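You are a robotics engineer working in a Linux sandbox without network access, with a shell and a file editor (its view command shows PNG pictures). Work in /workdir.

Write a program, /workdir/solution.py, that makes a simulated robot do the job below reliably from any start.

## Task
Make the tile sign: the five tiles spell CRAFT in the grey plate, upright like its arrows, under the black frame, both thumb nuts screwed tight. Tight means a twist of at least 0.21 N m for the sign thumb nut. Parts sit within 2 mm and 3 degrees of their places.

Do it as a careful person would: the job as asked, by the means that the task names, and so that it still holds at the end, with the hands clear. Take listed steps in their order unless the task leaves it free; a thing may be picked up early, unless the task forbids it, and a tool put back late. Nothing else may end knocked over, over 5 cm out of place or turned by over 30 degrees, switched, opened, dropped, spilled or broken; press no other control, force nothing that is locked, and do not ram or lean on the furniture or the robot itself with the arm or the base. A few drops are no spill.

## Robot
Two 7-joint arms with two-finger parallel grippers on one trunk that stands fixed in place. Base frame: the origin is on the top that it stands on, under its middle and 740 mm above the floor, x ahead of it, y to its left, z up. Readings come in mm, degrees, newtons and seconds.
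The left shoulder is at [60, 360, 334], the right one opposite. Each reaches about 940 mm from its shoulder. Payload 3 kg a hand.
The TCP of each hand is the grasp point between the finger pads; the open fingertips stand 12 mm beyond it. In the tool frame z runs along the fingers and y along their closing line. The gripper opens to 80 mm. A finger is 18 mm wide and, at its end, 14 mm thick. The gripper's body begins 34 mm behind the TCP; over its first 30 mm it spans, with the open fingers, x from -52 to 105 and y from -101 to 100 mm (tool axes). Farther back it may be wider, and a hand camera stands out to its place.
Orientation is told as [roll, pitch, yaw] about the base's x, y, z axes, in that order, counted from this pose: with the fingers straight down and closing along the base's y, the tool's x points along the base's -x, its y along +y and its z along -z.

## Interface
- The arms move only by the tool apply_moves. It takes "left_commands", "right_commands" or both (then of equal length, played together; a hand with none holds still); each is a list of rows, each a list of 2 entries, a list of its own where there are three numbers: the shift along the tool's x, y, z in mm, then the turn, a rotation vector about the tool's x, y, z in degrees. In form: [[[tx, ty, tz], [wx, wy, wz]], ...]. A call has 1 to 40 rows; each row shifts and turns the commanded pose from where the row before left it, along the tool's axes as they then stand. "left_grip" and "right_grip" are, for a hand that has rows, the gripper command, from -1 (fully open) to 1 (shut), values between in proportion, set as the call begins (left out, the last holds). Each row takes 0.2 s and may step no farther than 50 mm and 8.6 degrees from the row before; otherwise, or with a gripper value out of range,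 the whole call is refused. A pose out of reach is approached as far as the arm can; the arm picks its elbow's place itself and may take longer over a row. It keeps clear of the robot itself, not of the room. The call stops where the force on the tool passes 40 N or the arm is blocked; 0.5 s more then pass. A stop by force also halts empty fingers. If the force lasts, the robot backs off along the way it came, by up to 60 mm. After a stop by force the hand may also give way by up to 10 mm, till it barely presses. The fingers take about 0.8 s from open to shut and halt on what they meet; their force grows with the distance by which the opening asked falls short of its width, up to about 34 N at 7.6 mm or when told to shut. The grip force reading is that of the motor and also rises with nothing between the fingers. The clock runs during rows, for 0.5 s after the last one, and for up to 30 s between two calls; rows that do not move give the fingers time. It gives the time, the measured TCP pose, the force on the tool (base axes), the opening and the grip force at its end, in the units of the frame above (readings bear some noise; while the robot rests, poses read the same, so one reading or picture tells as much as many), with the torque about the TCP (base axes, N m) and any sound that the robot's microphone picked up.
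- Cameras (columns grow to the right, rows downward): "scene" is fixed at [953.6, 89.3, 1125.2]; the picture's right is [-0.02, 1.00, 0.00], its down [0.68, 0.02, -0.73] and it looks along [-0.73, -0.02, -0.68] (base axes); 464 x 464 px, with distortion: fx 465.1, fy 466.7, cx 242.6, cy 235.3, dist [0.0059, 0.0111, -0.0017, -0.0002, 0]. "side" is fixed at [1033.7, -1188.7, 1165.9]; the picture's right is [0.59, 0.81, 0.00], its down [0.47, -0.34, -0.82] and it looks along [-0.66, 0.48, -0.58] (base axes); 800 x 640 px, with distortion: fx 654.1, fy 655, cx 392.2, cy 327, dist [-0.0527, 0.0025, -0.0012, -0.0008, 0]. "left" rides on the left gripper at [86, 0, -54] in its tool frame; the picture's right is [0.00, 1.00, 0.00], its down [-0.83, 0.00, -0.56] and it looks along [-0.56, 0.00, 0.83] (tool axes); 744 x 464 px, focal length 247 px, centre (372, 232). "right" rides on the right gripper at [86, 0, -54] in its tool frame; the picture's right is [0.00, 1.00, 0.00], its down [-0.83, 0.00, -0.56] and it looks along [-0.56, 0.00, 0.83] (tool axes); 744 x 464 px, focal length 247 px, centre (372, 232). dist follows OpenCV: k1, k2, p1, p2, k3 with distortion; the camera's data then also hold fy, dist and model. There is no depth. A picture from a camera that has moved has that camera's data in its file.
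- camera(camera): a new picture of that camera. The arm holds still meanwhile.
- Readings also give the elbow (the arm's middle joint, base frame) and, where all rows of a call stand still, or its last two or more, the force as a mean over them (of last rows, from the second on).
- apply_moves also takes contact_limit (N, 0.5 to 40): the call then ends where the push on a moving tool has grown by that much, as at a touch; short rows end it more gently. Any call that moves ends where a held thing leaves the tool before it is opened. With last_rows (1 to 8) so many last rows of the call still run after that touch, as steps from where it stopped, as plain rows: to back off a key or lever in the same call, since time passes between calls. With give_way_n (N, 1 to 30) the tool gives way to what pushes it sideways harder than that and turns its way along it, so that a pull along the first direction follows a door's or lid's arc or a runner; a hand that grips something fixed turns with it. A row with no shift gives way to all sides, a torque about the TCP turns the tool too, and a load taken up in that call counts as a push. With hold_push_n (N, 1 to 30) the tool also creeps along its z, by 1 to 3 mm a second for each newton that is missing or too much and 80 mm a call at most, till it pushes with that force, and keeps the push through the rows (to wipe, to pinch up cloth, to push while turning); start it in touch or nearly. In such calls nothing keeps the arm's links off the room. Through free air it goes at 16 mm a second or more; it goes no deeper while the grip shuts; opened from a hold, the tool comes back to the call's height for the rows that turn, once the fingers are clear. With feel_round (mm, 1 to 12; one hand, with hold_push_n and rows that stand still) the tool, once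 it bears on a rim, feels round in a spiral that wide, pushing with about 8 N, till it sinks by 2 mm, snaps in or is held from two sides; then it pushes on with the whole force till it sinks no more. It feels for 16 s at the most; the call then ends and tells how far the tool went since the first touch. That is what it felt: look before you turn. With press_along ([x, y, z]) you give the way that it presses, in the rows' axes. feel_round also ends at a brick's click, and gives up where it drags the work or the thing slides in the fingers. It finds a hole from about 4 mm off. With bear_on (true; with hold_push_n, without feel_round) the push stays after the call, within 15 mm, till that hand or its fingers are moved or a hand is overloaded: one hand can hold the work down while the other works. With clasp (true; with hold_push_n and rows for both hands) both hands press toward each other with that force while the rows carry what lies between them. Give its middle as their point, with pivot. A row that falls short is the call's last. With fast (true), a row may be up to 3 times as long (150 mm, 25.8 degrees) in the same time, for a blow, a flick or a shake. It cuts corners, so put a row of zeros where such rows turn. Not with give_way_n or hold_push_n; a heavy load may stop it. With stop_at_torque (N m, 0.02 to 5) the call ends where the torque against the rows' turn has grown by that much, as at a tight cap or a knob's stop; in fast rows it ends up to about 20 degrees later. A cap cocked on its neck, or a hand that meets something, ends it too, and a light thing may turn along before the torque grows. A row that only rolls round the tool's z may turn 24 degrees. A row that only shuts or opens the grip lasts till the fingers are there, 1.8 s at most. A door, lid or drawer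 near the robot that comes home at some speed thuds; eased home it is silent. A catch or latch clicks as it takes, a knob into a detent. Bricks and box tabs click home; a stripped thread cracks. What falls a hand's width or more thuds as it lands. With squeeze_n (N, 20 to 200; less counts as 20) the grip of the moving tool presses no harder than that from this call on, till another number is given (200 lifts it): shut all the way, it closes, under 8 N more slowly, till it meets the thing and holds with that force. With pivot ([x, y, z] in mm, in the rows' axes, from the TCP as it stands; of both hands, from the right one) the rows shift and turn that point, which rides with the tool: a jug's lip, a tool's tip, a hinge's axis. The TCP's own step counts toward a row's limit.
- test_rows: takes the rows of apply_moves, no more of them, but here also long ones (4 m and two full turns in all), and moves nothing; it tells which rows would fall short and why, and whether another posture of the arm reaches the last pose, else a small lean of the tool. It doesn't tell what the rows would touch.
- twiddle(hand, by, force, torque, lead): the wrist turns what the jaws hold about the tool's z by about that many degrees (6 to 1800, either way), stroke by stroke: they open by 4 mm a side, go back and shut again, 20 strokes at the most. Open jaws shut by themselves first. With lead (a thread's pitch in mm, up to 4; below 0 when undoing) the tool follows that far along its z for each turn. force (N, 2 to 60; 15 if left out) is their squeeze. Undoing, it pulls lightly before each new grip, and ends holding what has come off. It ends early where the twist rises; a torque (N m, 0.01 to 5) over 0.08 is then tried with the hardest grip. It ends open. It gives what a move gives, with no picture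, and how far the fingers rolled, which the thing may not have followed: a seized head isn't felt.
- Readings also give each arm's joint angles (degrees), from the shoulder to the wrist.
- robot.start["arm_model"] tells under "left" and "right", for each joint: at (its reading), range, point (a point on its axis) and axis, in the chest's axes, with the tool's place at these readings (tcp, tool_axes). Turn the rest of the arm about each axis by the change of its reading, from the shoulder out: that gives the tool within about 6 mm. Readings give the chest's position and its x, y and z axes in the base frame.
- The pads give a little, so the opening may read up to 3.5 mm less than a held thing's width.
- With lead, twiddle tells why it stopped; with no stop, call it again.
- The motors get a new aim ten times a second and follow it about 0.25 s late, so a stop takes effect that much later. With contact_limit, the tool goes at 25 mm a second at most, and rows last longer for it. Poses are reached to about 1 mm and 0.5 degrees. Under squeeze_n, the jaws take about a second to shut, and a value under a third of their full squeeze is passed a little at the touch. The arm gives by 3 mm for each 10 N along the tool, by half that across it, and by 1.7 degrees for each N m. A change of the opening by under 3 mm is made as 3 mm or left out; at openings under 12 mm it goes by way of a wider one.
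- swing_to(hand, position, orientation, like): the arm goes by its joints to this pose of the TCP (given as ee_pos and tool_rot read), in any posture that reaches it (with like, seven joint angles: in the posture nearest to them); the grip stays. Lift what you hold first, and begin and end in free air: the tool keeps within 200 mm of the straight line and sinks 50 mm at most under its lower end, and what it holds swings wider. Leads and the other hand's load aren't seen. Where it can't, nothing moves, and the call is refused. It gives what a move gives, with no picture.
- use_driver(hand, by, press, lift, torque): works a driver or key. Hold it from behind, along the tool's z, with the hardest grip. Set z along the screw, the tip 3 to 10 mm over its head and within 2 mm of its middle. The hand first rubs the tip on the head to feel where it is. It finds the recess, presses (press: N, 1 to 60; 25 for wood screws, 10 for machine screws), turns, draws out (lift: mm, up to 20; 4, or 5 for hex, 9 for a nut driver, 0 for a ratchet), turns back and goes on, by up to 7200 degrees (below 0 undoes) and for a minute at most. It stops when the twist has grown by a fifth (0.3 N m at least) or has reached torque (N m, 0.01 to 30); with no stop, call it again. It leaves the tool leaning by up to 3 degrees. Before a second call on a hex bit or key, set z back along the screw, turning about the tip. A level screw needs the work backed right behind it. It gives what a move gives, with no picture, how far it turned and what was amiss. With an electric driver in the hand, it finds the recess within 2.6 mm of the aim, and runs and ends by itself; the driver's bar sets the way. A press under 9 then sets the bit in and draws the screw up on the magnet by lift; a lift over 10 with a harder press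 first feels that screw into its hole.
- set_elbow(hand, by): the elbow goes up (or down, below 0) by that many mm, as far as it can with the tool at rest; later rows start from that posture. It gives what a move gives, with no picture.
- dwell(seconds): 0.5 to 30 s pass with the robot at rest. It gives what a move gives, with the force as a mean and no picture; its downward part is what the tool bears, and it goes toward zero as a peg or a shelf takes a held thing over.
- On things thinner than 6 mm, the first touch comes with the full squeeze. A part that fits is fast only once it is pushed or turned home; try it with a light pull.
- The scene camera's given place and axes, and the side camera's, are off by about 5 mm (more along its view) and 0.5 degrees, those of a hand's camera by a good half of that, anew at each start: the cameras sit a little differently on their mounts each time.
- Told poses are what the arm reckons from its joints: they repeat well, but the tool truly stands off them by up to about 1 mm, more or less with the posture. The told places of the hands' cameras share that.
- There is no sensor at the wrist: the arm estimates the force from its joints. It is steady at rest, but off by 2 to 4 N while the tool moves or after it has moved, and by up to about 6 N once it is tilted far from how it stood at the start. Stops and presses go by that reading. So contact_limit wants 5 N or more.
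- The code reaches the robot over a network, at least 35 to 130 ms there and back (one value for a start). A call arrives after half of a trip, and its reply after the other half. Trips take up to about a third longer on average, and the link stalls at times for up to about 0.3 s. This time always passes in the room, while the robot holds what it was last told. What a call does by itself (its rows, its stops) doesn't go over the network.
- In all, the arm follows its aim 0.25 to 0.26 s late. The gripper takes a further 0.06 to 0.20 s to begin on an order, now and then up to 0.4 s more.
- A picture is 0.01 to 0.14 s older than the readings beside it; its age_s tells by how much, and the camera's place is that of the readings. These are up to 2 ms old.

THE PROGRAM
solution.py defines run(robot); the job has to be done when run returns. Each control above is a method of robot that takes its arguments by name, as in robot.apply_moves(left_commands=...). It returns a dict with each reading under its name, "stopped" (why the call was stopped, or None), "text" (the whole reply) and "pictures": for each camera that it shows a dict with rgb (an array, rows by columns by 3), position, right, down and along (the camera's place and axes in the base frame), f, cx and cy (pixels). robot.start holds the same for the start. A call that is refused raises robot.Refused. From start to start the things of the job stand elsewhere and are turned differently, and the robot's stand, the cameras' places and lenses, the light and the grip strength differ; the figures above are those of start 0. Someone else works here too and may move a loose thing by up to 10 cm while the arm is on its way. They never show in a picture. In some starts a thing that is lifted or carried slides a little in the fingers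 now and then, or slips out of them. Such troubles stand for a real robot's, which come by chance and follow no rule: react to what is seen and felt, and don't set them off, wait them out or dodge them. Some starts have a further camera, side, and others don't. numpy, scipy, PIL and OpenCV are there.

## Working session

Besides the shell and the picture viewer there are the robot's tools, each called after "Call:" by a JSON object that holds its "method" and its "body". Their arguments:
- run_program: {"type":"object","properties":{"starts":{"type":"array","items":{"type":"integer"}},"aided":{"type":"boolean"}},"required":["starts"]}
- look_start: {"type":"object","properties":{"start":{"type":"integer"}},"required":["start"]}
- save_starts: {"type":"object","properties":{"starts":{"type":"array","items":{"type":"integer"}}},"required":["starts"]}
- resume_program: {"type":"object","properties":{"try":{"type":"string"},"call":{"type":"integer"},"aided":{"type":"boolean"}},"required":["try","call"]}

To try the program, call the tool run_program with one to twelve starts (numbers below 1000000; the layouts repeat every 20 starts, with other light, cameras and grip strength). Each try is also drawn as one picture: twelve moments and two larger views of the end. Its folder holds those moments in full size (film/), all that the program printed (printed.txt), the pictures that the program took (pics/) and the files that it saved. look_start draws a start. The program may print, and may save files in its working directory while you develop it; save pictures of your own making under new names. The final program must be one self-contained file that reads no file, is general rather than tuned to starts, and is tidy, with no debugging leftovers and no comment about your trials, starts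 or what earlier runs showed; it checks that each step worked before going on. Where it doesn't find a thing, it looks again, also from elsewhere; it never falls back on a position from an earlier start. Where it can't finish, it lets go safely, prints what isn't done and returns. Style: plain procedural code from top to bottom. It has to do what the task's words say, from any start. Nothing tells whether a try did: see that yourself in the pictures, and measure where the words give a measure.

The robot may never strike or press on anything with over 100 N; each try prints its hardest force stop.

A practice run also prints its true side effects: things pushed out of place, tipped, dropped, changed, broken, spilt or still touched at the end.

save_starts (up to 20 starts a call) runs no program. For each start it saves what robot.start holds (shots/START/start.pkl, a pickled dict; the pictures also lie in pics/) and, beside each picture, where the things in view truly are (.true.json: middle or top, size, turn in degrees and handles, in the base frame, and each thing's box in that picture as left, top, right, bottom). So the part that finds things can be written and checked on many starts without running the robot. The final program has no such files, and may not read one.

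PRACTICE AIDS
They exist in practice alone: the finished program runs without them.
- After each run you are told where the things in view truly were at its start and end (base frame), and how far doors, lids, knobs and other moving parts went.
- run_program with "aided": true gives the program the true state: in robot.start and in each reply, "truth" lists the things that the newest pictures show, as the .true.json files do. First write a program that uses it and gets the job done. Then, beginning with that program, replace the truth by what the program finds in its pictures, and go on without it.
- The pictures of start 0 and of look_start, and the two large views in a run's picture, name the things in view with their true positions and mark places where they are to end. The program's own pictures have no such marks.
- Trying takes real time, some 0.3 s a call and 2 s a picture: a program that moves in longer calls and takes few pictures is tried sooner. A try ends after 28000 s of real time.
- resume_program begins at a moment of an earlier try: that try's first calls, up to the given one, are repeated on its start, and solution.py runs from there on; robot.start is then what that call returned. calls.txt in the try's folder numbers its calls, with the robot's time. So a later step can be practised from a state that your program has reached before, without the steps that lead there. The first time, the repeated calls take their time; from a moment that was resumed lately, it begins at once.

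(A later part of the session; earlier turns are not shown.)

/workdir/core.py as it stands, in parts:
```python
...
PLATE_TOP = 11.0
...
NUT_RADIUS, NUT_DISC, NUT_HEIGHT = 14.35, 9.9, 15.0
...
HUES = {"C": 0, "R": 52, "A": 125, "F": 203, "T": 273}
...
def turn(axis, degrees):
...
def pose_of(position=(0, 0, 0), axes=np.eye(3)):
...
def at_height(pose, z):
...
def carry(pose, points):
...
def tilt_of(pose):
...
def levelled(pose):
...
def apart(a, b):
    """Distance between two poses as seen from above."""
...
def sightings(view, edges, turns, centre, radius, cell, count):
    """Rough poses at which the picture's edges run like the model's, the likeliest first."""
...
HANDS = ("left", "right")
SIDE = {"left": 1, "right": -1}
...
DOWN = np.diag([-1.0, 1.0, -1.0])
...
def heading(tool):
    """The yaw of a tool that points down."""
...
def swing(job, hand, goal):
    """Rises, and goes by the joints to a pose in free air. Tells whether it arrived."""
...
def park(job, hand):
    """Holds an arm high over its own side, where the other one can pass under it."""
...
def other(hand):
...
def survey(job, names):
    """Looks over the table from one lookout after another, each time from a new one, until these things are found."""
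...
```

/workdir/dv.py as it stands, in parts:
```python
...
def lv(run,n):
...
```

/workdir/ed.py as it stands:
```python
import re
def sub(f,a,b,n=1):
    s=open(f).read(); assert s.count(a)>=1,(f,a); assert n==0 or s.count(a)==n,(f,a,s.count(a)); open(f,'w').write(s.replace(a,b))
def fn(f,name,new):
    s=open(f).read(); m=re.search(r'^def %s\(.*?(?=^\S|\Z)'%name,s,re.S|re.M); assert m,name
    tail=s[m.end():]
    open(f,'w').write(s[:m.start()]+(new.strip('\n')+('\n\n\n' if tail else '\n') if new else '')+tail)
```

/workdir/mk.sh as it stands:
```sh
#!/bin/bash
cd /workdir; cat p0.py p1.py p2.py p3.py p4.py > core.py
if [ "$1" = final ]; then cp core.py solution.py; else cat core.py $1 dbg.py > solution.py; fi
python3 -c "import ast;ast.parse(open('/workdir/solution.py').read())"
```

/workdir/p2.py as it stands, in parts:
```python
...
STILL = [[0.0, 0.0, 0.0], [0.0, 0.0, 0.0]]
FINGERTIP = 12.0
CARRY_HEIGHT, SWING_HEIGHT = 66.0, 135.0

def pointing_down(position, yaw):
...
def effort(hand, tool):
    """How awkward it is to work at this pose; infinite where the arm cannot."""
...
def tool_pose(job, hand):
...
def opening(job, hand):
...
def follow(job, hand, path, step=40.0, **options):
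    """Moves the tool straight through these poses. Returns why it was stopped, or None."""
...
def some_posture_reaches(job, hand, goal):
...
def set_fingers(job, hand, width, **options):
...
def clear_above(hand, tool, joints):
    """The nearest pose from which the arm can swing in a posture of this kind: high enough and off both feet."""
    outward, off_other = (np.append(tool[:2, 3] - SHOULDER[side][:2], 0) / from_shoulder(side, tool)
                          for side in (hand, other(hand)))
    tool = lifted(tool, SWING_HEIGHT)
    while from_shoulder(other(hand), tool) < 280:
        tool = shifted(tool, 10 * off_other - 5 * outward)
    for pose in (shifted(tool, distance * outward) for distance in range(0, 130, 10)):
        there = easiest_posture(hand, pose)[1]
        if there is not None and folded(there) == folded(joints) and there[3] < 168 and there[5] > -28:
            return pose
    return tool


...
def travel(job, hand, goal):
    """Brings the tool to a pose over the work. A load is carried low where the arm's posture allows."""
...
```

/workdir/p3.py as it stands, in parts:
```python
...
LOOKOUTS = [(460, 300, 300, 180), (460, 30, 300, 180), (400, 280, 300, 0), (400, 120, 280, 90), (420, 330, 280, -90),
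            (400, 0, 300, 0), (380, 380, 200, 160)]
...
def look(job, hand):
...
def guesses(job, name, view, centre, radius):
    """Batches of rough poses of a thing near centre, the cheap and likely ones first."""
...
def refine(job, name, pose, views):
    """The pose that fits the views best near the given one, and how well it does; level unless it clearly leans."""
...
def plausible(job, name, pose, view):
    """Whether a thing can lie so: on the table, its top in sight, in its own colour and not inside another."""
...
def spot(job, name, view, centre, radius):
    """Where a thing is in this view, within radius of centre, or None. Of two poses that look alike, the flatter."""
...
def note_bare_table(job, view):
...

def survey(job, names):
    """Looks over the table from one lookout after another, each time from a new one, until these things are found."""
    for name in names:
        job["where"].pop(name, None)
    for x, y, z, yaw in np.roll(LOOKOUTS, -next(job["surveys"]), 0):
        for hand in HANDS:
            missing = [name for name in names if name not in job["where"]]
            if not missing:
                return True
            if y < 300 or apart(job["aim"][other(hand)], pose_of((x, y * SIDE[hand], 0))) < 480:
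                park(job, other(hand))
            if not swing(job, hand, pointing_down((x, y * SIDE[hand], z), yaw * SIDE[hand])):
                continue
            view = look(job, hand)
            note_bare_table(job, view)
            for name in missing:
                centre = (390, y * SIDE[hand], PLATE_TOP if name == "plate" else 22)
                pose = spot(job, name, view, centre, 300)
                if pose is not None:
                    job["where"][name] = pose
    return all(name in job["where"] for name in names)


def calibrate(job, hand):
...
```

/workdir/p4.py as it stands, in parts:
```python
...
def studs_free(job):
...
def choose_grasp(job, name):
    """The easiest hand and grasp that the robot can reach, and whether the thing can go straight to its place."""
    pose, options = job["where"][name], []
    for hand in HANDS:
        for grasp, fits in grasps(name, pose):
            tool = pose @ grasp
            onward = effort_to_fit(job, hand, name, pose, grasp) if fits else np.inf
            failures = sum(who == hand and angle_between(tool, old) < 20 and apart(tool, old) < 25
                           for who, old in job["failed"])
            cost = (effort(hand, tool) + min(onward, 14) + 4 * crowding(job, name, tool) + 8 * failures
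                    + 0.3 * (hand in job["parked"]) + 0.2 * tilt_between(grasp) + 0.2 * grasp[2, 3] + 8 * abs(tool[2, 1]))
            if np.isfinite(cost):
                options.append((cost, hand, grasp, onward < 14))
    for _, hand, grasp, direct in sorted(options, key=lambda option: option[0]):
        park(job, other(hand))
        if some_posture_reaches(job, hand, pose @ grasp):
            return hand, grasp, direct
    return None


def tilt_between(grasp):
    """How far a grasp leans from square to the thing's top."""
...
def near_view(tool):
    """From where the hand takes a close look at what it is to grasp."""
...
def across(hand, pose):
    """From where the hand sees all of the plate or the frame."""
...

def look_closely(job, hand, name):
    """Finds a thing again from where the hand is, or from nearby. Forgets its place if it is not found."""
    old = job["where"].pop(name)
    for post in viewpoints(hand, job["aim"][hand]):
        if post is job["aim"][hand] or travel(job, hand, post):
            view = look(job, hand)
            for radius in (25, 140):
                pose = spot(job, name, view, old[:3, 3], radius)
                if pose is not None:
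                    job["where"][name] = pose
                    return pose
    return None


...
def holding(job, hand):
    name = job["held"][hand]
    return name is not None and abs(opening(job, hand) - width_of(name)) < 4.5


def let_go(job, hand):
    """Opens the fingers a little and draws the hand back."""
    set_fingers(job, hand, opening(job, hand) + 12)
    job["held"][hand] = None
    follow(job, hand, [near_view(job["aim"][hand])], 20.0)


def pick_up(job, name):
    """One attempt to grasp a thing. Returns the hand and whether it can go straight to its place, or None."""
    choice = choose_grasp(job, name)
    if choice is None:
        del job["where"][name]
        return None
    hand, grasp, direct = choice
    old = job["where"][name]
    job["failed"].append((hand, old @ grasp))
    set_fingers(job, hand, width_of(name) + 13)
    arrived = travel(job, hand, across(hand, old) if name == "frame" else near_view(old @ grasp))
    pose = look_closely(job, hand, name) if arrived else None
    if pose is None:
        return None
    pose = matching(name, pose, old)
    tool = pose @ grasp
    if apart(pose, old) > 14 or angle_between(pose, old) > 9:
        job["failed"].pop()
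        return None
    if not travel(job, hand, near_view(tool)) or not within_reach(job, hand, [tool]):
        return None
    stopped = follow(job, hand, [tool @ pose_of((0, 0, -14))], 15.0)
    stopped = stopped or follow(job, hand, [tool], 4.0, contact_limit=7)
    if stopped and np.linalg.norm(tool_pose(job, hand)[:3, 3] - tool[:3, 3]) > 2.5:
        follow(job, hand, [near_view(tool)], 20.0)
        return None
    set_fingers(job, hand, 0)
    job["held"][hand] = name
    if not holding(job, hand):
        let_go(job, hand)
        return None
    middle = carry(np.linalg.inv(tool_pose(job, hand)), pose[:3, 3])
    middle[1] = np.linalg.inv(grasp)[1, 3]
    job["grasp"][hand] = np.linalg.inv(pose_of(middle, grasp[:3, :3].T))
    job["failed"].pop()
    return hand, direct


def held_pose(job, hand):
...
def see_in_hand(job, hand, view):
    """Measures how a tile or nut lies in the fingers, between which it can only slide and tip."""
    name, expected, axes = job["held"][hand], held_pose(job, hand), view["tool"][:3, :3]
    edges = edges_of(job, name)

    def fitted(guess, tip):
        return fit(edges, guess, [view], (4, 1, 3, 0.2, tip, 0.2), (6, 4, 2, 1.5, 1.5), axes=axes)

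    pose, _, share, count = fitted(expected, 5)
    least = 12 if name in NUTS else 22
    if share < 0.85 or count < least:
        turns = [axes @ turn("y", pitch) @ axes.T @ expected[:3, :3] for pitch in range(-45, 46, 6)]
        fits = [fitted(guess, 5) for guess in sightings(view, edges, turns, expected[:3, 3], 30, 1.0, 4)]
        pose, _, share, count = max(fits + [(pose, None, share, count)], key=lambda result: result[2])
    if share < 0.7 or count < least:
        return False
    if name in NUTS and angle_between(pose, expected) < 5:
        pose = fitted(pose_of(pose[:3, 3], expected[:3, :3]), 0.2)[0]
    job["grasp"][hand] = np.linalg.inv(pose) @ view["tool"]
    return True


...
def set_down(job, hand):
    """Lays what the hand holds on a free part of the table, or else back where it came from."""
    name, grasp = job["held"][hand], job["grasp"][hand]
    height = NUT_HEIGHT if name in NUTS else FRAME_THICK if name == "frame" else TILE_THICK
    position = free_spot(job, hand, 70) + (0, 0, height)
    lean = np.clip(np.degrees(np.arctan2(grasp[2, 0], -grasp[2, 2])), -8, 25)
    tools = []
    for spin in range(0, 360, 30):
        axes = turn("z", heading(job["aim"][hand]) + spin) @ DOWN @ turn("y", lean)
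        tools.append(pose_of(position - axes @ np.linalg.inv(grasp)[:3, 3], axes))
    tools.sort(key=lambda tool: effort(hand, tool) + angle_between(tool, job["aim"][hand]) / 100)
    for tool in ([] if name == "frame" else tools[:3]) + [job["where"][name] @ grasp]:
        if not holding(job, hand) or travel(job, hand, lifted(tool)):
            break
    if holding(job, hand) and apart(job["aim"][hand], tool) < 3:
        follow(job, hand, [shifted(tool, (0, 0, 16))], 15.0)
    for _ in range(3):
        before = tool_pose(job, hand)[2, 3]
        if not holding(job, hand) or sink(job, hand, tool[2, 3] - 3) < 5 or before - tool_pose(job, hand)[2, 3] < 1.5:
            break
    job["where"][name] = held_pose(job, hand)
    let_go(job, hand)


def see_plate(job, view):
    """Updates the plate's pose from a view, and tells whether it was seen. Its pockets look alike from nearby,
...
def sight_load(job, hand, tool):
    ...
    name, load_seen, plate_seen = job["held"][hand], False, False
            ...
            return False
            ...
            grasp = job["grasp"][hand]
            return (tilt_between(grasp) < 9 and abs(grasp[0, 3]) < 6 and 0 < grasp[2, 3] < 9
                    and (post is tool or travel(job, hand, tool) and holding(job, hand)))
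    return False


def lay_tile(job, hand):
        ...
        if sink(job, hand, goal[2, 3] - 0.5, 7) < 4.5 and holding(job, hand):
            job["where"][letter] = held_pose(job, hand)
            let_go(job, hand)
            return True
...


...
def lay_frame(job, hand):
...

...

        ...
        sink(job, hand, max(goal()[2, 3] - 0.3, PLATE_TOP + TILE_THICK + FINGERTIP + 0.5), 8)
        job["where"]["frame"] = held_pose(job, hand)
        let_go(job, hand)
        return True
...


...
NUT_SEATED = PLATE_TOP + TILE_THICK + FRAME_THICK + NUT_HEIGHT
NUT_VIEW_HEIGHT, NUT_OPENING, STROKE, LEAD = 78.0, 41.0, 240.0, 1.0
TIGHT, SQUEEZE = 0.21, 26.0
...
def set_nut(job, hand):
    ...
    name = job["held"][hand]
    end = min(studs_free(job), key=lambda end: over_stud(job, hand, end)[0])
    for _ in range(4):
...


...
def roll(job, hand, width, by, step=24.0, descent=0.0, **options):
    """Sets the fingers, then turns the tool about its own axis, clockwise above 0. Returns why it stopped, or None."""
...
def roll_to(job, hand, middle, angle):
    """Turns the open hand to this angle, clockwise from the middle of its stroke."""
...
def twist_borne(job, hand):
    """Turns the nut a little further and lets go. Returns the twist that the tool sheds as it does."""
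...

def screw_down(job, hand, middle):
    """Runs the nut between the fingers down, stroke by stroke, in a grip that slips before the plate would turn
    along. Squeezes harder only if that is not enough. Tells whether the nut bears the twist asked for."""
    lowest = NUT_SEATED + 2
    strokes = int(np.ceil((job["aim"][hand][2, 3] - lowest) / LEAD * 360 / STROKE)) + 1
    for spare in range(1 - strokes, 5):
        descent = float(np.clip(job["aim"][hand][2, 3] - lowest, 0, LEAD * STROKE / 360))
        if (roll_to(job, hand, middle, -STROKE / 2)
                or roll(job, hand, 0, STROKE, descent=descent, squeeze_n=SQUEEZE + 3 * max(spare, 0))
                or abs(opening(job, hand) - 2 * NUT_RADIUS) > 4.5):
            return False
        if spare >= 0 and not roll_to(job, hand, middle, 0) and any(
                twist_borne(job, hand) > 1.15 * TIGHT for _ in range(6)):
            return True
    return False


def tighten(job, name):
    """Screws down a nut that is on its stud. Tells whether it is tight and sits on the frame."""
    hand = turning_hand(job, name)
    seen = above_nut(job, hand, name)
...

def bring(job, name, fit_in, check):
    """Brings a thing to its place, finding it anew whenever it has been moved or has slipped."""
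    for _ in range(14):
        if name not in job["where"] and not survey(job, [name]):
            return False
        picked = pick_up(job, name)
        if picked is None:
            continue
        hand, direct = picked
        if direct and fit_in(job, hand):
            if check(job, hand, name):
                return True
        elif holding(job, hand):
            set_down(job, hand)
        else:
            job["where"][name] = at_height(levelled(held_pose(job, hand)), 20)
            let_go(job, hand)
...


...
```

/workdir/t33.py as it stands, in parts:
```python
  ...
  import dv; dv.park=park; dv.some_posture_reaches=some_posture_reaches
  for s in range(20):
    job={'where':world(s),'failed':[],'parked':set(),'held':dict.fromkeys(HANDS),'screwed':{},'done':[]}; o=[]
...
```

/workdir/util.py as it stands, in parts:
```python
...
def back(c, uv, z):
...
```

View /workdir/v/a.png

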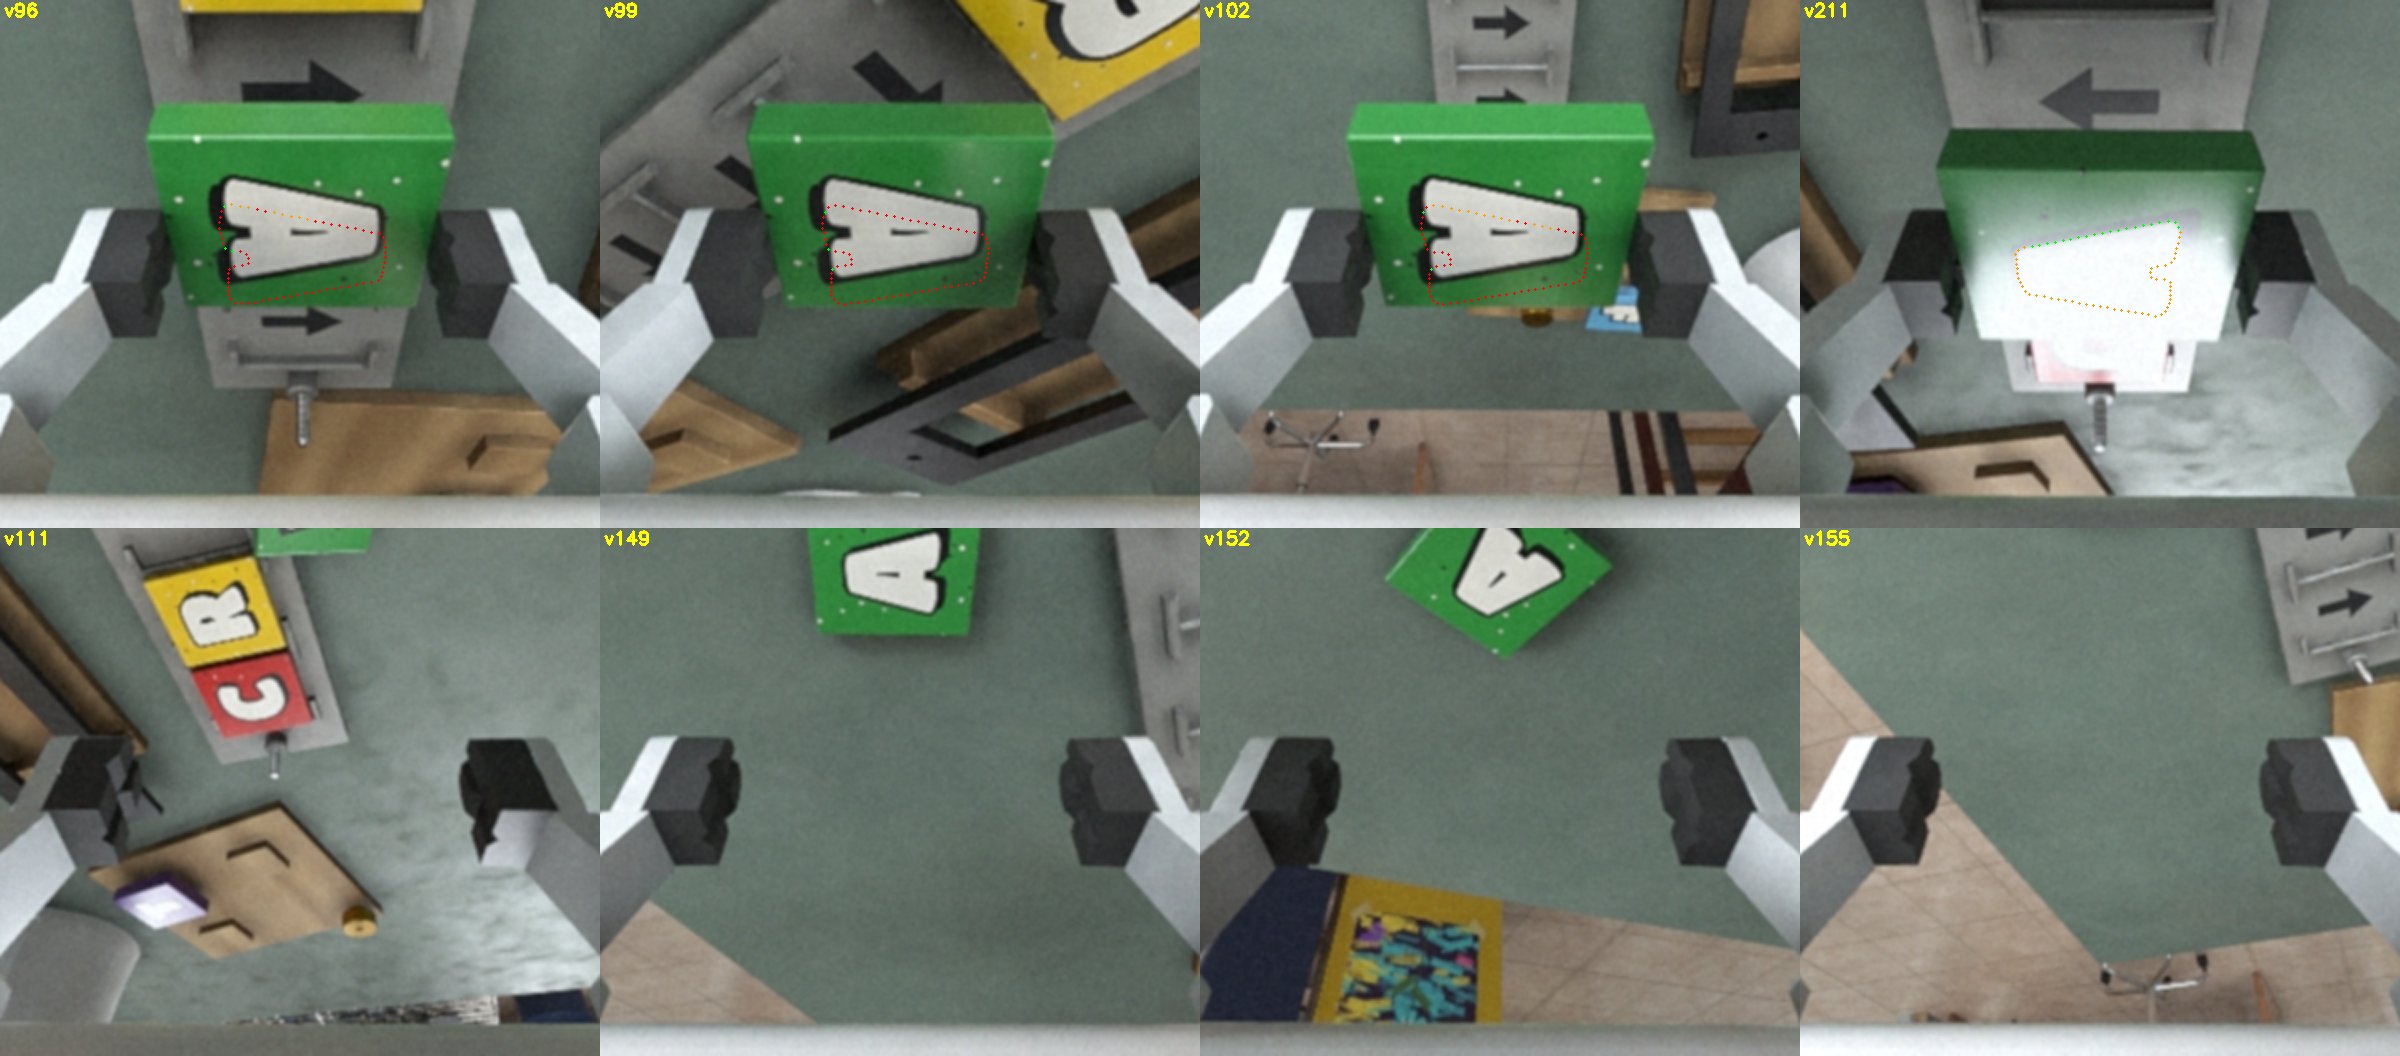

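```bash
cd /workdir && cat > e9.py <<'E'
from ed import *
sub('p4.py','''        fits = [fitted(guess, 5) for guess in sightings(view, edges, turns, expected[:3, 3], 30, 1.0, 4)]
''','''        fits = [fitted(guess, 5) for slid in (0, 6)
                for guess in sightings(view, edges, turns, expected[:3, 3] + slid * axes[:, 2], 30, 1.0, 3)]
''')
sub('p4.py','''            return (tilt_between(grasp) < 9 and abs(grasp[0, 3]) < 6 and 0 < grasp[2, 3] < 9
''','''            return (tilt_between(grasp) < 9 and abs(grasp[0, 3]) < 6 and 0 < grasp[2, 3] < FINGERTIP - 1
''')
sub('p4.py','''        if some_posture_reaches(job, hand, pose @ grasp):
''','''        if np.isfinite(effort(hand, near_view(pose @ grasp))) and some_posture_reaches(job, hand, pose @ grasp):
''')
sub('p4.py','''def look_closely(job, hand, name):''','''def facing_view(hand, pose, tool):
    """This tool pose if its camera faces the top of a thing, or else one that does."""
    def facing(post):
        sight = carry(post, CAMERA) - pose[:3, 3]
        return sight @ pose[:3, 2] / np.linalg.norm(sight)

    if facing(tool) > 0.5:
        return tool
    posts = [clear_above(hand, pointing_down(pose[:3, 3], yaw), np.zeros(7)) for yaw in range(0, 360, 45)]
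    return min(posts, key=lambda post: effort(hand, post) - 20 * facing(post))


def look_closely(job, hand, name):''')
sub('p4.py','''    arrived = travel(job, hand, across(hand, old) if name == "frame" else near_view(old @ grasp))
    pose = look_closely(job, hand, name) if arrived else None
''','''    post = across(hand, old) if name == "frame" else facing_view(hand, old, near_view(old @ grasp))
    pose = look_closely(job, hand, name) if travel(job, hand, post) else None
''')
sub('p2.py','''FINGERTIP = 12.0
''','''FINGERTIP, CAMERA = 12.0, (86.0, 0.0, -54.0)
''')
fn('p4.py','let_go','''def let_go(job, hand):
    """Notes where the held thing is or has fallen, opens the fingers a little and draws the hand back."""
    pose = held_pose(job, hand)
    job["where"][job["held"][hand]] = pose if holding(job, hand) else at_height(levelled(pose), 18)
    job["held"][hand] = None
    set_fingers(job, hand, opening(job, hand) + 12)
    follow(job, hand, [near_view(job["aim"][hand])], 20.0)
''')
sub('p4.py','''    job["held"][hand] = name
    if not holding(job, hand):
        let_go(job, hand)
        return None
    middle = carry(np.linalg.inv(tool_pose(job, hand)), pose[:3, 3])
    middle[1] = np.linalg.inv(grasp)[1, 3]
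    job["grasp"][hand] = np.linalg.inv(pose_of(middle, grasp[:3, :3].T))
''','''    middle = carry(np.linalg.inv(tool_pose(job, hand)), pose[:3, 3])
    middle[1] = np.linalg.inv(grasp)[1, 3]
    job["held"][hand], job["grasp"][hand] = name, np.linalg.inv(pose_of(middle, grasp[:3, :3].T))
    if not holding(job, hand):
        let_go(job, hand)
        return None
''')
sub('p4.py','''    job["where"][name] = held_pose(job, hand)
    let_go(job, hand)


def see_plate''','''    let_go(job, hand)


def see_plate''')
sub('p4.py','''            job["where"][letter] = held_pose(job, hand)
''','')
sub('p4.py','''        job["where"]["frame"] = held_pose(job, hand)
''','')
sub('p4.py','''                job["where"][name] = held_pose(job, hand)
                let_go''','''                let_go''')
sub('p4.py','''    name = job["held"][hand]
    end = min(studs_free(job), key=lambda end: over_stud''','''    end = min(studs_free(job), key=lambda end: over_stud''')
fn('p4.py','bring','''def bring(job, name, fit_in, check):
    """Brings a thing to its place, finding it anew whenever it has been moved or has slipped."""
    for _ in range(ATTEMPTS):
        if name not in job["where"] and not survey(job, [name]):
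            return False
        picked = pick_up(job, name)
        if picked is None:
            continue
        hand, direct = picked
        if direct and fit_in(job, hand):
            if check(job, hand, name):
                return True
        elif set_down(job, hand) is None:
            look_closely(job, hand, name)
    return False
''')
E
python3 e9.py; sed -n '/^def set_down/,/^def see_plate/p' p4.py
```

```text
def set_down(job, hand):
    """Lays what the hand holds on a free part of the table, or else back where it came from."""
    name, grasp = job["held"][hand], job["grasp"][hand]
    height = NUT_HEIGHT if name in NUTS else FRAME_THICK if name == "frame" else TILE_THICK
    position = free_spot(job, hand, 70) + (0, 0, height)
    lean = np.clip(np.degrees(np.arctan2(grasp[2, 0], -grasp[2, 2])), -8, 25)
    tools = []
    for spin in range(0, 360, 30):
        axes = turn("z", heading(job["aim"][hand]) + spin) @ DOWN @ turn("y", lean)
        tools.append(pose_of(position - axes @ np.linalg.inv(grasp)[:3, 3], axes))
    tools.sort(key=lambda tool: effort(hand, tool) + angle_between(tool, job["aim"][hand]) / 100)
    for tool in ([] if name == "frame" else tools[:3]) + [job["where"][name] @ grasp]:
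        if not holding(job, hand) or travel(job, hand, lifted(tool)):
            break
    if holding(job, hand) and apart(job["aim"][hand], tool) < 3:
        follow(job, hand, [shifted(tool, (0, 0, 16))], 15.0)
    for _ in range(3):
        before = tool_pose(job, hand)[2, 3]
        if not holding(job, hand) or sink(job, hand, tool[2, 3] - 3) < 5 or before - tool_pose(job, hand)[2, 3] < 1.5:
            break
    let_go(job, hand)


def see_plate(job, view):
```

```bash
cd /workdir && cat > e9.py <<'E'
from ed import *
sub('p4.py','''        elif set_down(job, hand) is None:
            look_closely(job, hand, name)
''','''        else:
            set_down(job, hand)
            look_closely(job, hand, name)
''')
sub('p4.py','range(ATTEMPTS)','range(20)')
fn('p4.py','screw_down','''def screw_down(job, hand, middle):
    """Runs the nut between the fingers down, stroke by stroke, in a grip that slips before the plate would turn
    along. Squeezes harder only if it slips too soon. Tells whether the nut bears the twist asked for."""
    lowest, squeeze = NUT_SEATED + 2, SQUEEZE
    strokes = int(np.ceil((job["aim"][hand][2, 3] - lowest) / LEAD * 360 / STROKE)) + 1
    for spare in range(1 - strokes, 6):
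        descent = float(np.clip(job["aim"][hand][2, 3] - lowest, 0, LEAD * STROKE / 360))
        if (roll_to(job, hand, middle, -STROKE / 2) or roll(job, hand, 0, STROKE, descent=descent, squeeze_n=squeeze)
                or abs(opening(job, hand) - 2 * NUT_RADIUS) > 4.5):
            return False
        if spare < 0 or roll_to(job, hand, middle, 0):
            continue
        most = 0.0
        for _ in range(7):
            most = max(most, twist_borne(job, hand))
            if most > 1.15 * TIGHT:
                return True
        squeeze += 3 * (most > TIGHT / 2)
    return False
''')
fn('p3.py','spot','''def spot(job, name, view, centre, radius, leniency=0.0):
    """Where a thing is in this view, within radius of centre, or None. Of two poses that look alike, the flatter."""
    found, enough = [], (0.56 if name == "frame" else 0.8 if name in HUES else 0.72) - leniency
    for batch in guesses(job, name, view, np.array(centre, float), radius):
        for guess in batch:
            pose, share = refine(job, name, guess, [view])
            if share > enough and plausible(job, name, pose, view):
                found.append((share - tilt_of(pose) / 500, pose))
        if found and max(share for share, _ in found) > (1 + enough) / 2:
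            break
    return max(found, key=lambda pair: pair[0])[1] if found else None
''')
fn('p3.py','survey','''def survey(job, names):
    """Looks over the table from one lookout after another, beginning at a new one each time, until these things
    are found. On a second round a poorer likeness will do, since a close look always follows."""
    for name in names:
        job["where"].pop(name, None)
    lookouts = np.roll(LOOKOUTS, -next(job["surveys"]), 0)
    for leniency, (x, y, z, yaw), hand in itertools.product((0, 0.12), lookouts, HANDS):
        missing = [name for name in names if name not in job["where"]]
        if not missing:
            break
        post = pointing_down((x, y * SIDE[hand], z), yaw * SIDE[hand])
        if y < 300 or apart(job["aim"][other(hand)], post) < 480:
            park(job, other(hand))
        if not swing(job, hand, post):
            continue
        view = look(job, hand)
        note_bare_table(job, view)
        for name in missing:
            pose = spot(job, name, view, (390, post[1, 3], PLATE_TOP if name == "plate" else 22), 300, leniency)
            if pose is not None:
                job["where"][name] = pose
    return all(name in job["where"] for name in names)
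''')
E
python3 e9.py; ./mk.sh; cat > t61.py <<'E'
from dv import *
for n in (96,99,102,172,211,214):
    v,d=lv('033_start20',n)
    job=d['job']; r=see_in_hand(job,'left',v); print(n,r,job['grasp']['left'][:3,3],tilt_between(job['grasp']['left']))
T=pose_of((236.5,331,18.0),turn('z',78)@turn('y',48)@turn('z',-78))
for h in HANDS:
    p=facing_view(h,T,pointing_down((250,340,66),113)); print(h,p[:3,3],heading(p),effort(h,p))
E
python3 t61.py
```

```text
Traceback (most recent call last):
  File "/workdir/t61.py", line 4, in <module>
    job=d['job']; r=see_in_hand(job,'left',v); print(n,r,job['grasp']['left'][:3,3],tilt_between(job['grasp']['left']))
                    ~~~~~~~~~~~^^^^^^^^^^^^^^
  File "<string>", line 986, in see_in_hand
  File "<string>", line 981, in held_pose
  File "<string>", line 438, in tool_pose
KeyError: 'now'
```

```bash
cd /workdir && cat >> dv.py <<'E'
def withnow(v,d):
    job=d['job']; h=d['hand']
    job['now']={h+'_ee_pos':v['tool'][:3,3],h+'_tool_rot':Rotation.from_matrix(v['tool'][:3,:3]@DOWN).as_euler('xyz',degrees=True),h+'_gripper_width':d['opening']}
    return job
E
sed -i "s/job=d\['job'\]; r=/job=withnow(v,d); r=/" t61.py; python3 t61.py
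```

```text
96 True [-1.28  0.26 10.38] 0.26300237929700643
99 True [-1.09  0.8  10.36] 0.27469006971460885
102 True [-0.67  0.59 10.04] 0.3338717578845376
172 True [-2.07  0.68  9.25] 1.8050175584311035
211 False [-0.27  0.    3.48] 0.0
214 True [ 0.46 -0.7   3.42] 0.19571580553912327
left [236.5 331.  135. ] -0.0 inf
right [331.43 259.88 135.  ] -90.00000000000001 1.986612533331023
```

```bash
cd /workdir && sed -i 's/for distance in range(0, 130, 10)/for distance in range(0, 170, 10)/' p2.py && ./mk.sh && python3 t61.py | tail -2
```

```text
left [394.38 305.06 135.  ] -45.000000000000014 0.9553864670135022
right [331.43 259.88 135.  ] -90.00000000000001 1.986612533331023
```

Call:
{"method": "run_program", "body": {"starts": [38,40,22,23,24,25,27,28], "aided": true}}

```text
start 38: the program ran to its end; ended at 569 s after 377 calls; force stops 0; side effects: none; picture: runs/035_start38/film.png
truly, at the start (base frame, mm): sign plate middle [264.0, -57.0, 19.0], turned -89.0 degrees; purple letter tile middle [367.0, 206.0, 20.0], turned -80.0 degrees; green letter tile middle [353.0, 294.0, 20.0], turned 10.0 degrees; yellow letter tile middle [279.0, 191.0, 20.0], turned -80.0 degrees; red letter tile middle [368.0, -369.0, 20.0], turned 160.0 degrees; blue letter tile middle [337.0, -454.0, 20.0], turned -110.0 degrees; sign frame middle [415.0, -73.0, 23.0], turned -100.0 degrees; sign thumb nut middle [235.0, 326.0, 13.0], turned 45.0 degrees; sign thumb nut middle [252.0, -332.0, 16.0], turned 128.0 degrees; frame rest board middle [415.0, -73.0, 10.0], turned -100.0 degrees; right tile board middle [311.0, -396.0, 8.0], turned -110.0 degrees; first print browser page middle [363.0, -792.0, 553.0], turned to -44.0 degrees (shut -55.0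, open 55.0); left tile board middle [316.0, 243.0, 8.0], turned -80.0 degrees
truly, at the end (base frame, mm): sign plate middle [263.0, -56.0, 19.0], turned -89.0 degrees; purple letter tile middle [265.0, -172.0, 16.0], turned -89.0 degrees; green letter tile middle [263.0, -56.0, 16.0], turned -89.0 degrees; yellow letter tile middle [263.0, 2.0, 16.0], turned -90.0 degrees; red letter tile middle [262.0, 60.0, 16.0], turned -89.0 degrees; blue letter tile middle [264.0, -114.0, 16.0], turned -89.0 degrees; sign frame middle [263.0, -57.0, 24.0], turned -89.0 degrees; sign thumb nut middle [265.0, -216.0, 34.0], turned -164.0 degrees; sign thumb nut middle [261.0, 104.0, 34.0], turned 80.0 degrees; first print browser page middle [363.0, -792.0, 553.0], turned to -44.0 degrees (shut -55.0, open 55.0)
truly, parts that move: first print browser page turns from -55 (shut) to 55 (open) degrees: -44 at the start, -44 to -44 on the way, -44 at the end
                                                                                                                                                                                                                                                                                                                                                                                                                                                                                                                                                                                                                                                                                                                                                                                                                                                                                                                                                                                                                                                                                                                                                                                                                                                                                                                                                                                                                                                                                        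                                                                                                                                                                                                                                                                                                                                                                                                                                                                                                                                                                                                                                                                                                                                                                                                                                                                                                                                                                                      
END ['C', 'R', 'A', 'F', 'T', 'frame', 'first nut', 'second nut'] {'first nut': 1, 'second nut': -1} 377 calls 681 s

start 40: the program ran to its end; ended at 548 s after 364 calls; force stops 0; side effects: none; picture: runs/035_start40/film.png
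truly, at the start (base frame, mm): sign plate middle [345.0, 45.0, 19.0], turned 90.0 degrees; purple letter tile middle [207.0, -268.0, 20.0], turned 105.0 degrees; green letter tile middle [229.0, -355.0, 20.0], turned -165.0 degrees; yellow letter tile middle [294.0, -245.0, 20.0], turned 105.0 degrees; red letter tile middle [229.0, 299.0, 20.0], turned -6.0 degrees; blue letter tile middle [238.0, 388.0, 20.0], turned 84.0 degrees; sign frame middle [196.0, 17.0, 23.0], turned 97.0 degrees; sign thumb nut middle [351.0, -348.0, 16.0], turned 149.0 degrees; sign thumb nut middle [312.0, 401.0, 16.0], turned 23.0 degrees; right tile board middle [278.0, 339.0, 8.0], turned 84.0 degrees
truly, at the end (base frame, mm): sign plate middle [344.0, 43.0, 19.0], turned 90.0 degrees; purple letter tile middle [345.0, 159.0, 16.0], turned 90.0 degrees; green letter tile middle [344.0, 43.0, 16.0], turned 90.0 degrees; yellow letter tile middle [344.0, -14.0, 16.0], turned 90.0 degrees; red letter tile middle [344.0, -73.0, 16.0], turned 90.0 degrees; blue letter tile middle [344.0, 102.0, 16.0], turned 90.0 degrees; sign frame middle [345.0, 44.0, 24.0], turned 90.0 degrees; sign thumb nut middle [345.0, 203.0, 34.0], turned -121.0 degrees; sign thumb nut middle [343.0, -117.0, 34.0], turned -103.0 degrees; first print browser page middle [237.0, 742.0, 553.0], turned to -44.0 degrees (shut -55.0, open 55.0)
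truly, parts that move: first print browser page turns from -55 (shut) to 55 (open) degrees: -44 at the start, -44 to -44 on the way, -44 at the end
                                                                                                                                                                                                                                                                                                                                                                                                                                                                                                                                                                                                                                                                                                                                                                                                                                                                                                                                                                                                                                                                                                                                                                                                                                                                                                                                                                                                                                                                                                                                                                                                                                                                                                                                                                                                                                                                                                                                                                                                                                                                                                                                                                                                                                                                                                                                           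                                                                                                                                   
END ['C', 'R', 'A', 'F', 'T', 'frame', 'first nut', 'second nut'] {'first nut': -1, 'second nut': 1} 364 calls 628 s

start 22: the program ran to its end; ended at 582 s after 425 calls; force stops 0; side effects: none; picture: runs/035_start22/film.png
truly, at the start (base frame, mm): sign plate middle [262.0, 41.0, 19.0], turned -93.0 degrees; purple letter tile middle [397.0, 302.0, 20.0], turned -93.0 degrees; green letter tile middle [401.0, 392.0, 20.0], turned -3.0 degrees; yellow letter tile middle [307.0, 306.0, 20.0], turned -93.0 degrees; red letter tile middle [359.0, -266.0, 20.0], turned 177.0 degrees; blue letter tile middle [355.0, -355.0, 20.0], turned -93.0 degrees; sign frame middle [410.0, 59.0, 23.0], turned -82.0 degrees; sign thumb nut middle [304.0, 434.0, 16.0], turned 41.0 degrees; sign thumb nut middle [260.0, -273.0, 16.0], turned 164.0 degrees; left tile board middle [354.0, 349.0, 8.0], turned -93.0 degrees; right tile board middle [312.0, -308.0, 8.0], turned -93.0 degrees; frame rest board middle [410.0, 59.0, 10.0], turned -82.0 degrees
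truly, at the end (base frame, mm): sign plate middle [262.0, 42.0, 19.0], turned -93.0 degrees; purple letter tile middle [257.0, -73.0, 16.0], turned -93.0 degrees; green letter tile middle [263.0, 42.0, 16.0], turned -93.0 degrees; yellow letter tile middle [265.0, 100.0, 16.0], turned -93.0 degrees; red letter tile middle [269.0, 158.0, 16.0], turned -93.0 degrees; blue letter tile middle [260.0, -16.0, 16.0], turned -93.0 degrees; sign frame middle [263.0, 42.0, 24.0], turned -93.0 degrees; sign thumb nut middle [254.0, -118.0, 34.0], turned -81.0 degrees; sign thumb nut middle [271.0, 202.0, 34.0], turned -86.0 degrees; first print browser page middle [363.0, -692.0, 553.0], turned to -44.0 degrees (shut -55.0, open 55.0); second print browser page middle [346.0, -757.0, 553.0], turned to -36.0 degrees (shut -55.0, open 55.0)
truly, parts that move: first print browser page turns from -55 (shut) to 55 (open) degrees: -44 at the start, -44 to -44 on the way, -44 at the end; second print browser page turns from -55 (shut) to 55 (open) degrees: -36 at the start, -36 to -36 on the way, -36 at the end
                                                                                                                                                                                                                                                                                                                                                                                                                                                                                                                                                                                                                                                                                                                                                                                                                                                                                                                                                                                                                                                                                                                                                                                                                                                                                                                                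                                                                                                                                                                                                                                                                                                                                                                                                                                                                                                                                                                                                                                                                                                                                                                                                                                                                                                                                                                                                                                                                                                                                              
END ['C', 'R', 'A', 'F', 'T', 'frame', 'first nut', 'second nut'] {'first nut': 1, 'second nut': -1} 425 calls 633 s

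start 23: the program ran to its end; ended at 528 s after 345 calls; force stops 0; side effects: none; picture: runs/035_start23/film.png
truly, at the start (base frame, mm): sign plate middle [255.0, -61.0, 19.0], turned -88.0 degrees; purple letter tile middle [366.0, 195.0, 20.0], turned -99.0 degrees; green letter tile middle [380.0, 284.0, 20.0], turned -9.0 degrees; yellow letter tile middle [277.0, 209.0, 20.0], turned -99.0 degrees; red letter tile middle [368.0, -347.0, 20.0], turned 172.0 degrees; blue letter tile middle [356.0, -436.0, 20.0], turned -98.0 degrees; sign frame middle [405.0, -53.0, 23.0], turned -95.0 degrees; sign thumb nut middle [264.0, 328.0, 16.0], turned -8.0 degrees; sign thumb nut middle [257.0, -349.0, 16.0], turned -144.0 degrees; right tile board middle [317.0, -385.0, 8.0], turned -98.0 degrees; frame rest board middle [405.0, -53.0, 10.0], turned -95.0 degrees; left tile board middle [329.0, 246.0, 8.0], turned -99.0 degrees
truly, at the end (base frame, mm): sign plate middle [254.0, -61.0, 19.0], turned -89.0 degrees; purple letter tile middle [257.0, -177.0, 16.0], turned -88.0 degrees; green letter tile middle [254.0, -61.0, 16.0], turned -88.0 degrees; yellow letter tile middle [252.0, -3.0, 16.0], turned -89.0 degrees; red letter tile middle [251.0, 55.0, 16.0], turned -89.0 degrees; blue letter tile middle [255.0, -119.0, 16.0], turned -89.0 degrees; sign frame middle [254.0, -61.0, 24.0], turned -89.0 degrees; sign thumb nut middle [250.0, 99.0, 34.0], turned -98.0 degrees; sign thumb nut middle [258.0, -221.0, 34.0], turned -137.0 degrees; first print browser page middle [363.0, -792.0, 553.0], turned to -44.0 degrees (shut -55.0, open 55.0)
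truly, parts that move: first print browser page turns from -55 (shut) to 55 (open) degrees: -44 at the start, -44 to -44 on the way, -44 at the end
                                                                                                                                                                                                                                                                                                                                                                                                                                                                                                                                                                                                                                                                                                                                                                                                                                                                                                                                                                                                                                                                                                                                                                                                                                                                                                                                                                                                                                                                                                                                                                                                                                                                                                                                                                                                                                                                                                                                                                                                                                                                                                                                                                                                                                                                                                                                           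                                                                                                                                   
END ['C', 'R', 'A', 'F', 'T', 'frame', 'first nut', 'second nut'] {'first nut': -1, 'second nut': 1} 345 calls 574 s

start 24: the program ran to its end; ended at 489 s after 325 calls; force stops 0; side effects: none; picture: runs/035_start24/film.png
truly, at the start (base frame, mm): sign plate middle [252.0, 25.0, 19.0], turned -85.0 degrees; purple letter tile middle [381.0, 275.0, 20.0], turned -88.0 degrees; green letter tile middle [377.0, 365.0, 20.0], turned 2.0 degrees; yellow letter tile middle [291.0, 271.0, 20.0], turned -88.0 degrees; red letter tile middle [341.0, -274.0, 20.0], turned 179.0 degrees; blue letter tile middle [340.0, -364.0, 20.0], turned -91.0 degrees; sign frame middle [388.0, 18.0, 23.0], turned -86.0 degrees; sign thumb nut middle [390.0, 464.0, 8.0], turned 172.0 degrees; sign thumb nut middle [276.0, -261.0, 16.0], turned 122.0 degrees; left tile board middle [334.0, 318.0, 8.0], turned -88.0 degrees; frame rest board middle [388.0, 18.0, 10.0], turned -86.0 degrees; right tile board middle [295.0, -319.0, 8.0], turned -91.0 degrees
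truly, at the end (base frame, mm): sign plate middle [251.0, 25.0, 19.0], turned -85.0 degrees; purple letter tile middle [263.0, -90.0, 16.0], turned -85.0 degrees; green letter tile middle [252.0, 25.0, 16.0], turned -85.0 degrees; yellow letter tile middle [246.0, 83.0, 16.0], turned -85.0 degrees; red letter tile middle [241.0, 140.0, 16.0], turned -85.0 degrees; blue letter tile middle [257.0, -33.0, 16.0], turned -85.0 degrees; sign frame middle [252.0, 25.0, 24.0], turned -85.0 degrees; sign thumb nut middle [266.0, -134.0, 34.0], turned -60.0 degrees; sign thumb nut middle [237.0, 184.0, 34.0], turned -52.0 degrees; first print browser page middle [363.0, -692.0, 553.0], turned to -44.0 degrees (shut -55.0, open 55.0); second print browser page middle [346.0, -757.0, 553.0], turned to -36.0 degrees (shut -55.0, open 55.0)
truly, parts that move: first print browser page turns from -55 (shut) to 55 (open) degrees: -44 at the start, -44 to -44 on the way, -44 at the end; second print browser page turns from -55 (shut) to 55 (open) degrees: -36 at the start, -36 to -36 on the way, -36 at the end
                                                                                                                                                                                                                                                                                                                                                                                                                                                                                                                                                                                                                                                                                                                                                                                                                                                                                                                                                                                                                                                                                                                                                                                                                                                                                                                                 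                                                                                                                                                                                                                                                                                                                                                                                                                                                                                                                                                                                                                                                                                                                                                                                                                                                                                                                                                                                                                                                                                                                                             
END ['C', 'R', 'A', 'F', 'T', 'frame', 'first nut', 'second nut'] {'first nut': 1, 'second nut': -1} 325 calls 593 s

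start 25: the program ran to its end; ended at 523 s after 338 calls; force stops 0; side effects: none; picture: runs/035_start25/film.png
truly, at the start (base frame, mm): sign plate middle [247.0, 31.0, 19.0], turned -91.0 degrees; purple letter tile middle [372.0, 280.0, 20.0], turned -90.0 degrees; green letter tile middle [372.0, 370.0, 20.0], turned 0.0 degrees; yellow letter tile middle [282.0, 279.0, 20.0], turned -90.0 degrees; red letter tile middle [369.0, -268.0, 20.0], turned -179.0 degrees; blue letter tile middle [370.0, -358.0, 20.0], turned -89.0 degrees; sign frame middle [383.0, 10.0, 23.0], turned -86.0 degrees; sign thumb nut middle [244.0, 404.0, 16.0], turned -130.0 degrees; sign thumb nut middle [267.0, -326.0, 16.0], turned -166.0 degrees; right tile board middle [324.0, -314.0, 8.0], turned -89.0 degrees; frame rest board middle [383.0, 10.0, 10.0], turned -86.0 degrees; left tile board middle [327.0, 324.0, 8.0], turned -90.0 degrees
truly, at the end (base frame, mm): sign plate middle [248.0, 33.0, 19.0], turned -92.0 degrees; purple letter tile middle [245.0, -83.0, 16.0], turned -92.0 degrees; green letter tile middle [248.0, 32.0, 16.0], turned -92.0 degrees; yellow letter tile middle [250.0, 90.0, 16.0], turned -92.0 degrees; red letter tile middle [251.0, 148.0, 16.0], turned -92.0 degrees; blue letter tile middle [246.0, -26.0, 16.0], turned -92.0 degrees; sign frame middle [248.0, 32.0, 24.0], turned -92.0 degrees; sign thumb nut middle [253.0, 193.0, 34.0], turned 99.0 degrees; sign thumb nut middle [243.0, -127.0, 34.0], turned 161.0 degrees; first print browser page middle [363.0, -692.0, 553.0], turned to -44.0 degrees (shut -55.0, open 55.0); second print browser page middle [346.0, -757.0, 553.0], turned to -36.0 degrees (shut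 -55.0, open 55.0)
truly, parts that move: first print browser page turns from -55 (shut) to 55 (open) degrees: -44 at the start, -44 to -44 on the way, -44 at the end; second print browser page turns from -55 (shut) to 55 (open) degrees: -36 at the start, -36 to -36 on the way, -36 at the end
                                                                                                                                                                                                                                                                                                                                                                                                                                                                                                                                                                                                                                                                                                                                                                                                                                                                                                                                                                                                                                                                                                                                                                                                                                                                                                                                                                                                                                                                                                                                                                                                                                                                                                                                                                                                                                                                                                                                                                                                                                                                                                                                                                                         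                                                                                                                                                                                                                                                                                     
END ['C', 'R', 'A', 'F', 'T', 'frame', 'first nut', 'second nut'] {'first nut': -1, 'second nut': 1} 338 calls 598 s

start 27: the program ran to its end; ended at 628 s after 484 calls; force stops 0; side effects: none; picture: runs/035_start27/film.png
truly, at the start (base frame, mm): sign plate middle [404.0, 65.0, 19.0], turned 83.0 degrees; purple letter tile middle [285.0, -185.0, 20.0], turned 90.0 degrees; green letter tile middle [285.0, -275.0, 20.0], turned -180.0 degrees; yellow letter tile middle [375.0, -185.0, 20.0], turned 90.0 degrees; red letter tile middle [284.0, 357.0, 20.0], turned -2.0 degrees; blue letter tile middle [287.0, 447.0, 20.0], turned 88.0 degrees; sign frame middle [265.0, 79.0, 23.0], turned 93.0 degrees; sign thumb nut middle [225.0, -322.0, 8.0], turned 85.0 degrees; sign thumb nut middle [393.0, 351.0, 16.0], turned -174.0 degrees; right tile board middle [330.0, 401.0, 8.0], turned 88.0 degrees
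truly, at the end (base frame, mm): sign plate middle [404.0, 66.0, 19.0], turned 83.0 degrees; purple letter tile middle [418.0, 181.0, 16.0], turned 83.0 degrees; green letter tile middle [404.0, 66.0, 16.0], turned 83.0 degrees; yellow letter tile middle [397.0, 8.0, 16.0], turned 83.0 degrees; red letter tile middle [390.0, -49.0, 16.0], turned 83.0 degrees; blue letter tile middle [411.0, 124.0, 16.0], turned 83.0 degrees; sign frame middle [403.0, 66.0, 24.0], turned 83.0 degrees; sign thumb nut middle [385.0, -93.0, 34.0], turned 68.0 degrees; sign thumb nut middle [424.0, 225.0, 34.0], turned 55.0 degrees; first print browser page middle [287.0, 792.0, 553.0], turned to -44.0 degrees (shut -55.0, open 55.0)
truly, parts that move: first print browser page turns from -55 (shut) to 55 (open) degrees: -44 at the start, -44 to -44 on the way, -44 at the end
                                                                                                                                                                                                                                                                                                                                                                                                                                                                                                                                                                                                                                                                                                                                                                                                                                                                                                                                                                                                                                                                                                                                                                                                                                                                                                                                                                                                                                                                                                                                                                                      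                                                                                                                                                                                                                                                                                                                                                                                                                                                                                                                                                                                                                                                                                                                                                                                                                                                                                        
END ['C', 'R', 'A', 'F', 'T', 'frame', 'first nut', 'second nut'] {'first nut': 1, 'second nut': -1} 484 calls 729 s

start 28: the program ran to its end; ended at 517 s after 322 calls; force stops 0; side effects: none; picture: runs/035_start28/film.png
truly, at the start (base frame, mm): sign plate middle [251.0, -74.0, 19.0], turned -96.0 degrees; purple letter tile middle [392.0, 194.0, 20.0], turned -81.0 degrees; green letter tile middle [378.0, 283.0, 20.0], turned 9.0 degrees; yellow letter tile middle [303.0, 180.0, 20.0], turned -81.0 degrees; red letter tile middle [365.0, -341.0, 20.0], turned 179.0 degrees; blue letter tile middle [363.0, -431.0, 20.0], turned -91.0 degrees; sign frame middle [408.0, -77.0, 23.0], turned -83.0 degrees; sign thumb nut middle [281.0, 295.0, 16.0], turned 49.0 degrees; sign thumb nut middle [291.0, -377.0, 16.0], turned 41.0 degrees; right tile board middle [319.0, -385.0, 8.0], turned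 -91.0 degrees; frame rest board middle [408.0, -77.0, 10.0], turned -83.0 degrees
truly, at the end (base frame, mm): sign plate middle [250.0, -74.0, 19.0], turned -96.0 degrees; purple letter tile middle [238.0, -189.0, 16.0], turned -96.0 degrees; green letter tile middle [250.0, -75.0, 16.0], turned -96.0 degrees; yellow letter tile middle [255.0, -17.0, 16.0], turned -96.0 degrees; red letter tile middle [261.0, 41.0, 16.0], turned -96.0 degrees; blue letter tile middle [244.0, -132.0, 16.0], turned -96.0 degrees; sign frame middle [249.0, -74.0, 24.0], turned -96.0 degrees; sign thumb nut middle [266.0, 85.0, 34.0], turned -54.0 degrees; sign thumb nut middle [233.0, -234.0, 34.0], turned -11.0 degrees; first print browser page middle [363.0, -792.0, 553.0], turned to -44.0 degrees (shut -55.0, open 55.0)
truly, parts that move: first print browser page turns from -55 (shut) to 55 (open) degrees: -44 at the start, -44 to -44 on the way, -44 at the end
                                                                                                                                                                                                                                                                                                                                                                                                                                                                                                                                                                                                                                                                                                                                                                                                                                                                                                                                                                                                                                                                                                                                                                                                                                                                                                                                                                                                                                                                                   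                                                                                                                                                                                                                                                                                                                                                                                                                                                                                                                                                                                                                                                                                                                                                                                                                                                                                                                                                                                           
END ['C', 'R', 'A', 'F', 'T', 'frame', 'first nut', 'second nut'] {'first nut': -1, 'second nut': 1} 322 calls 606 s
```

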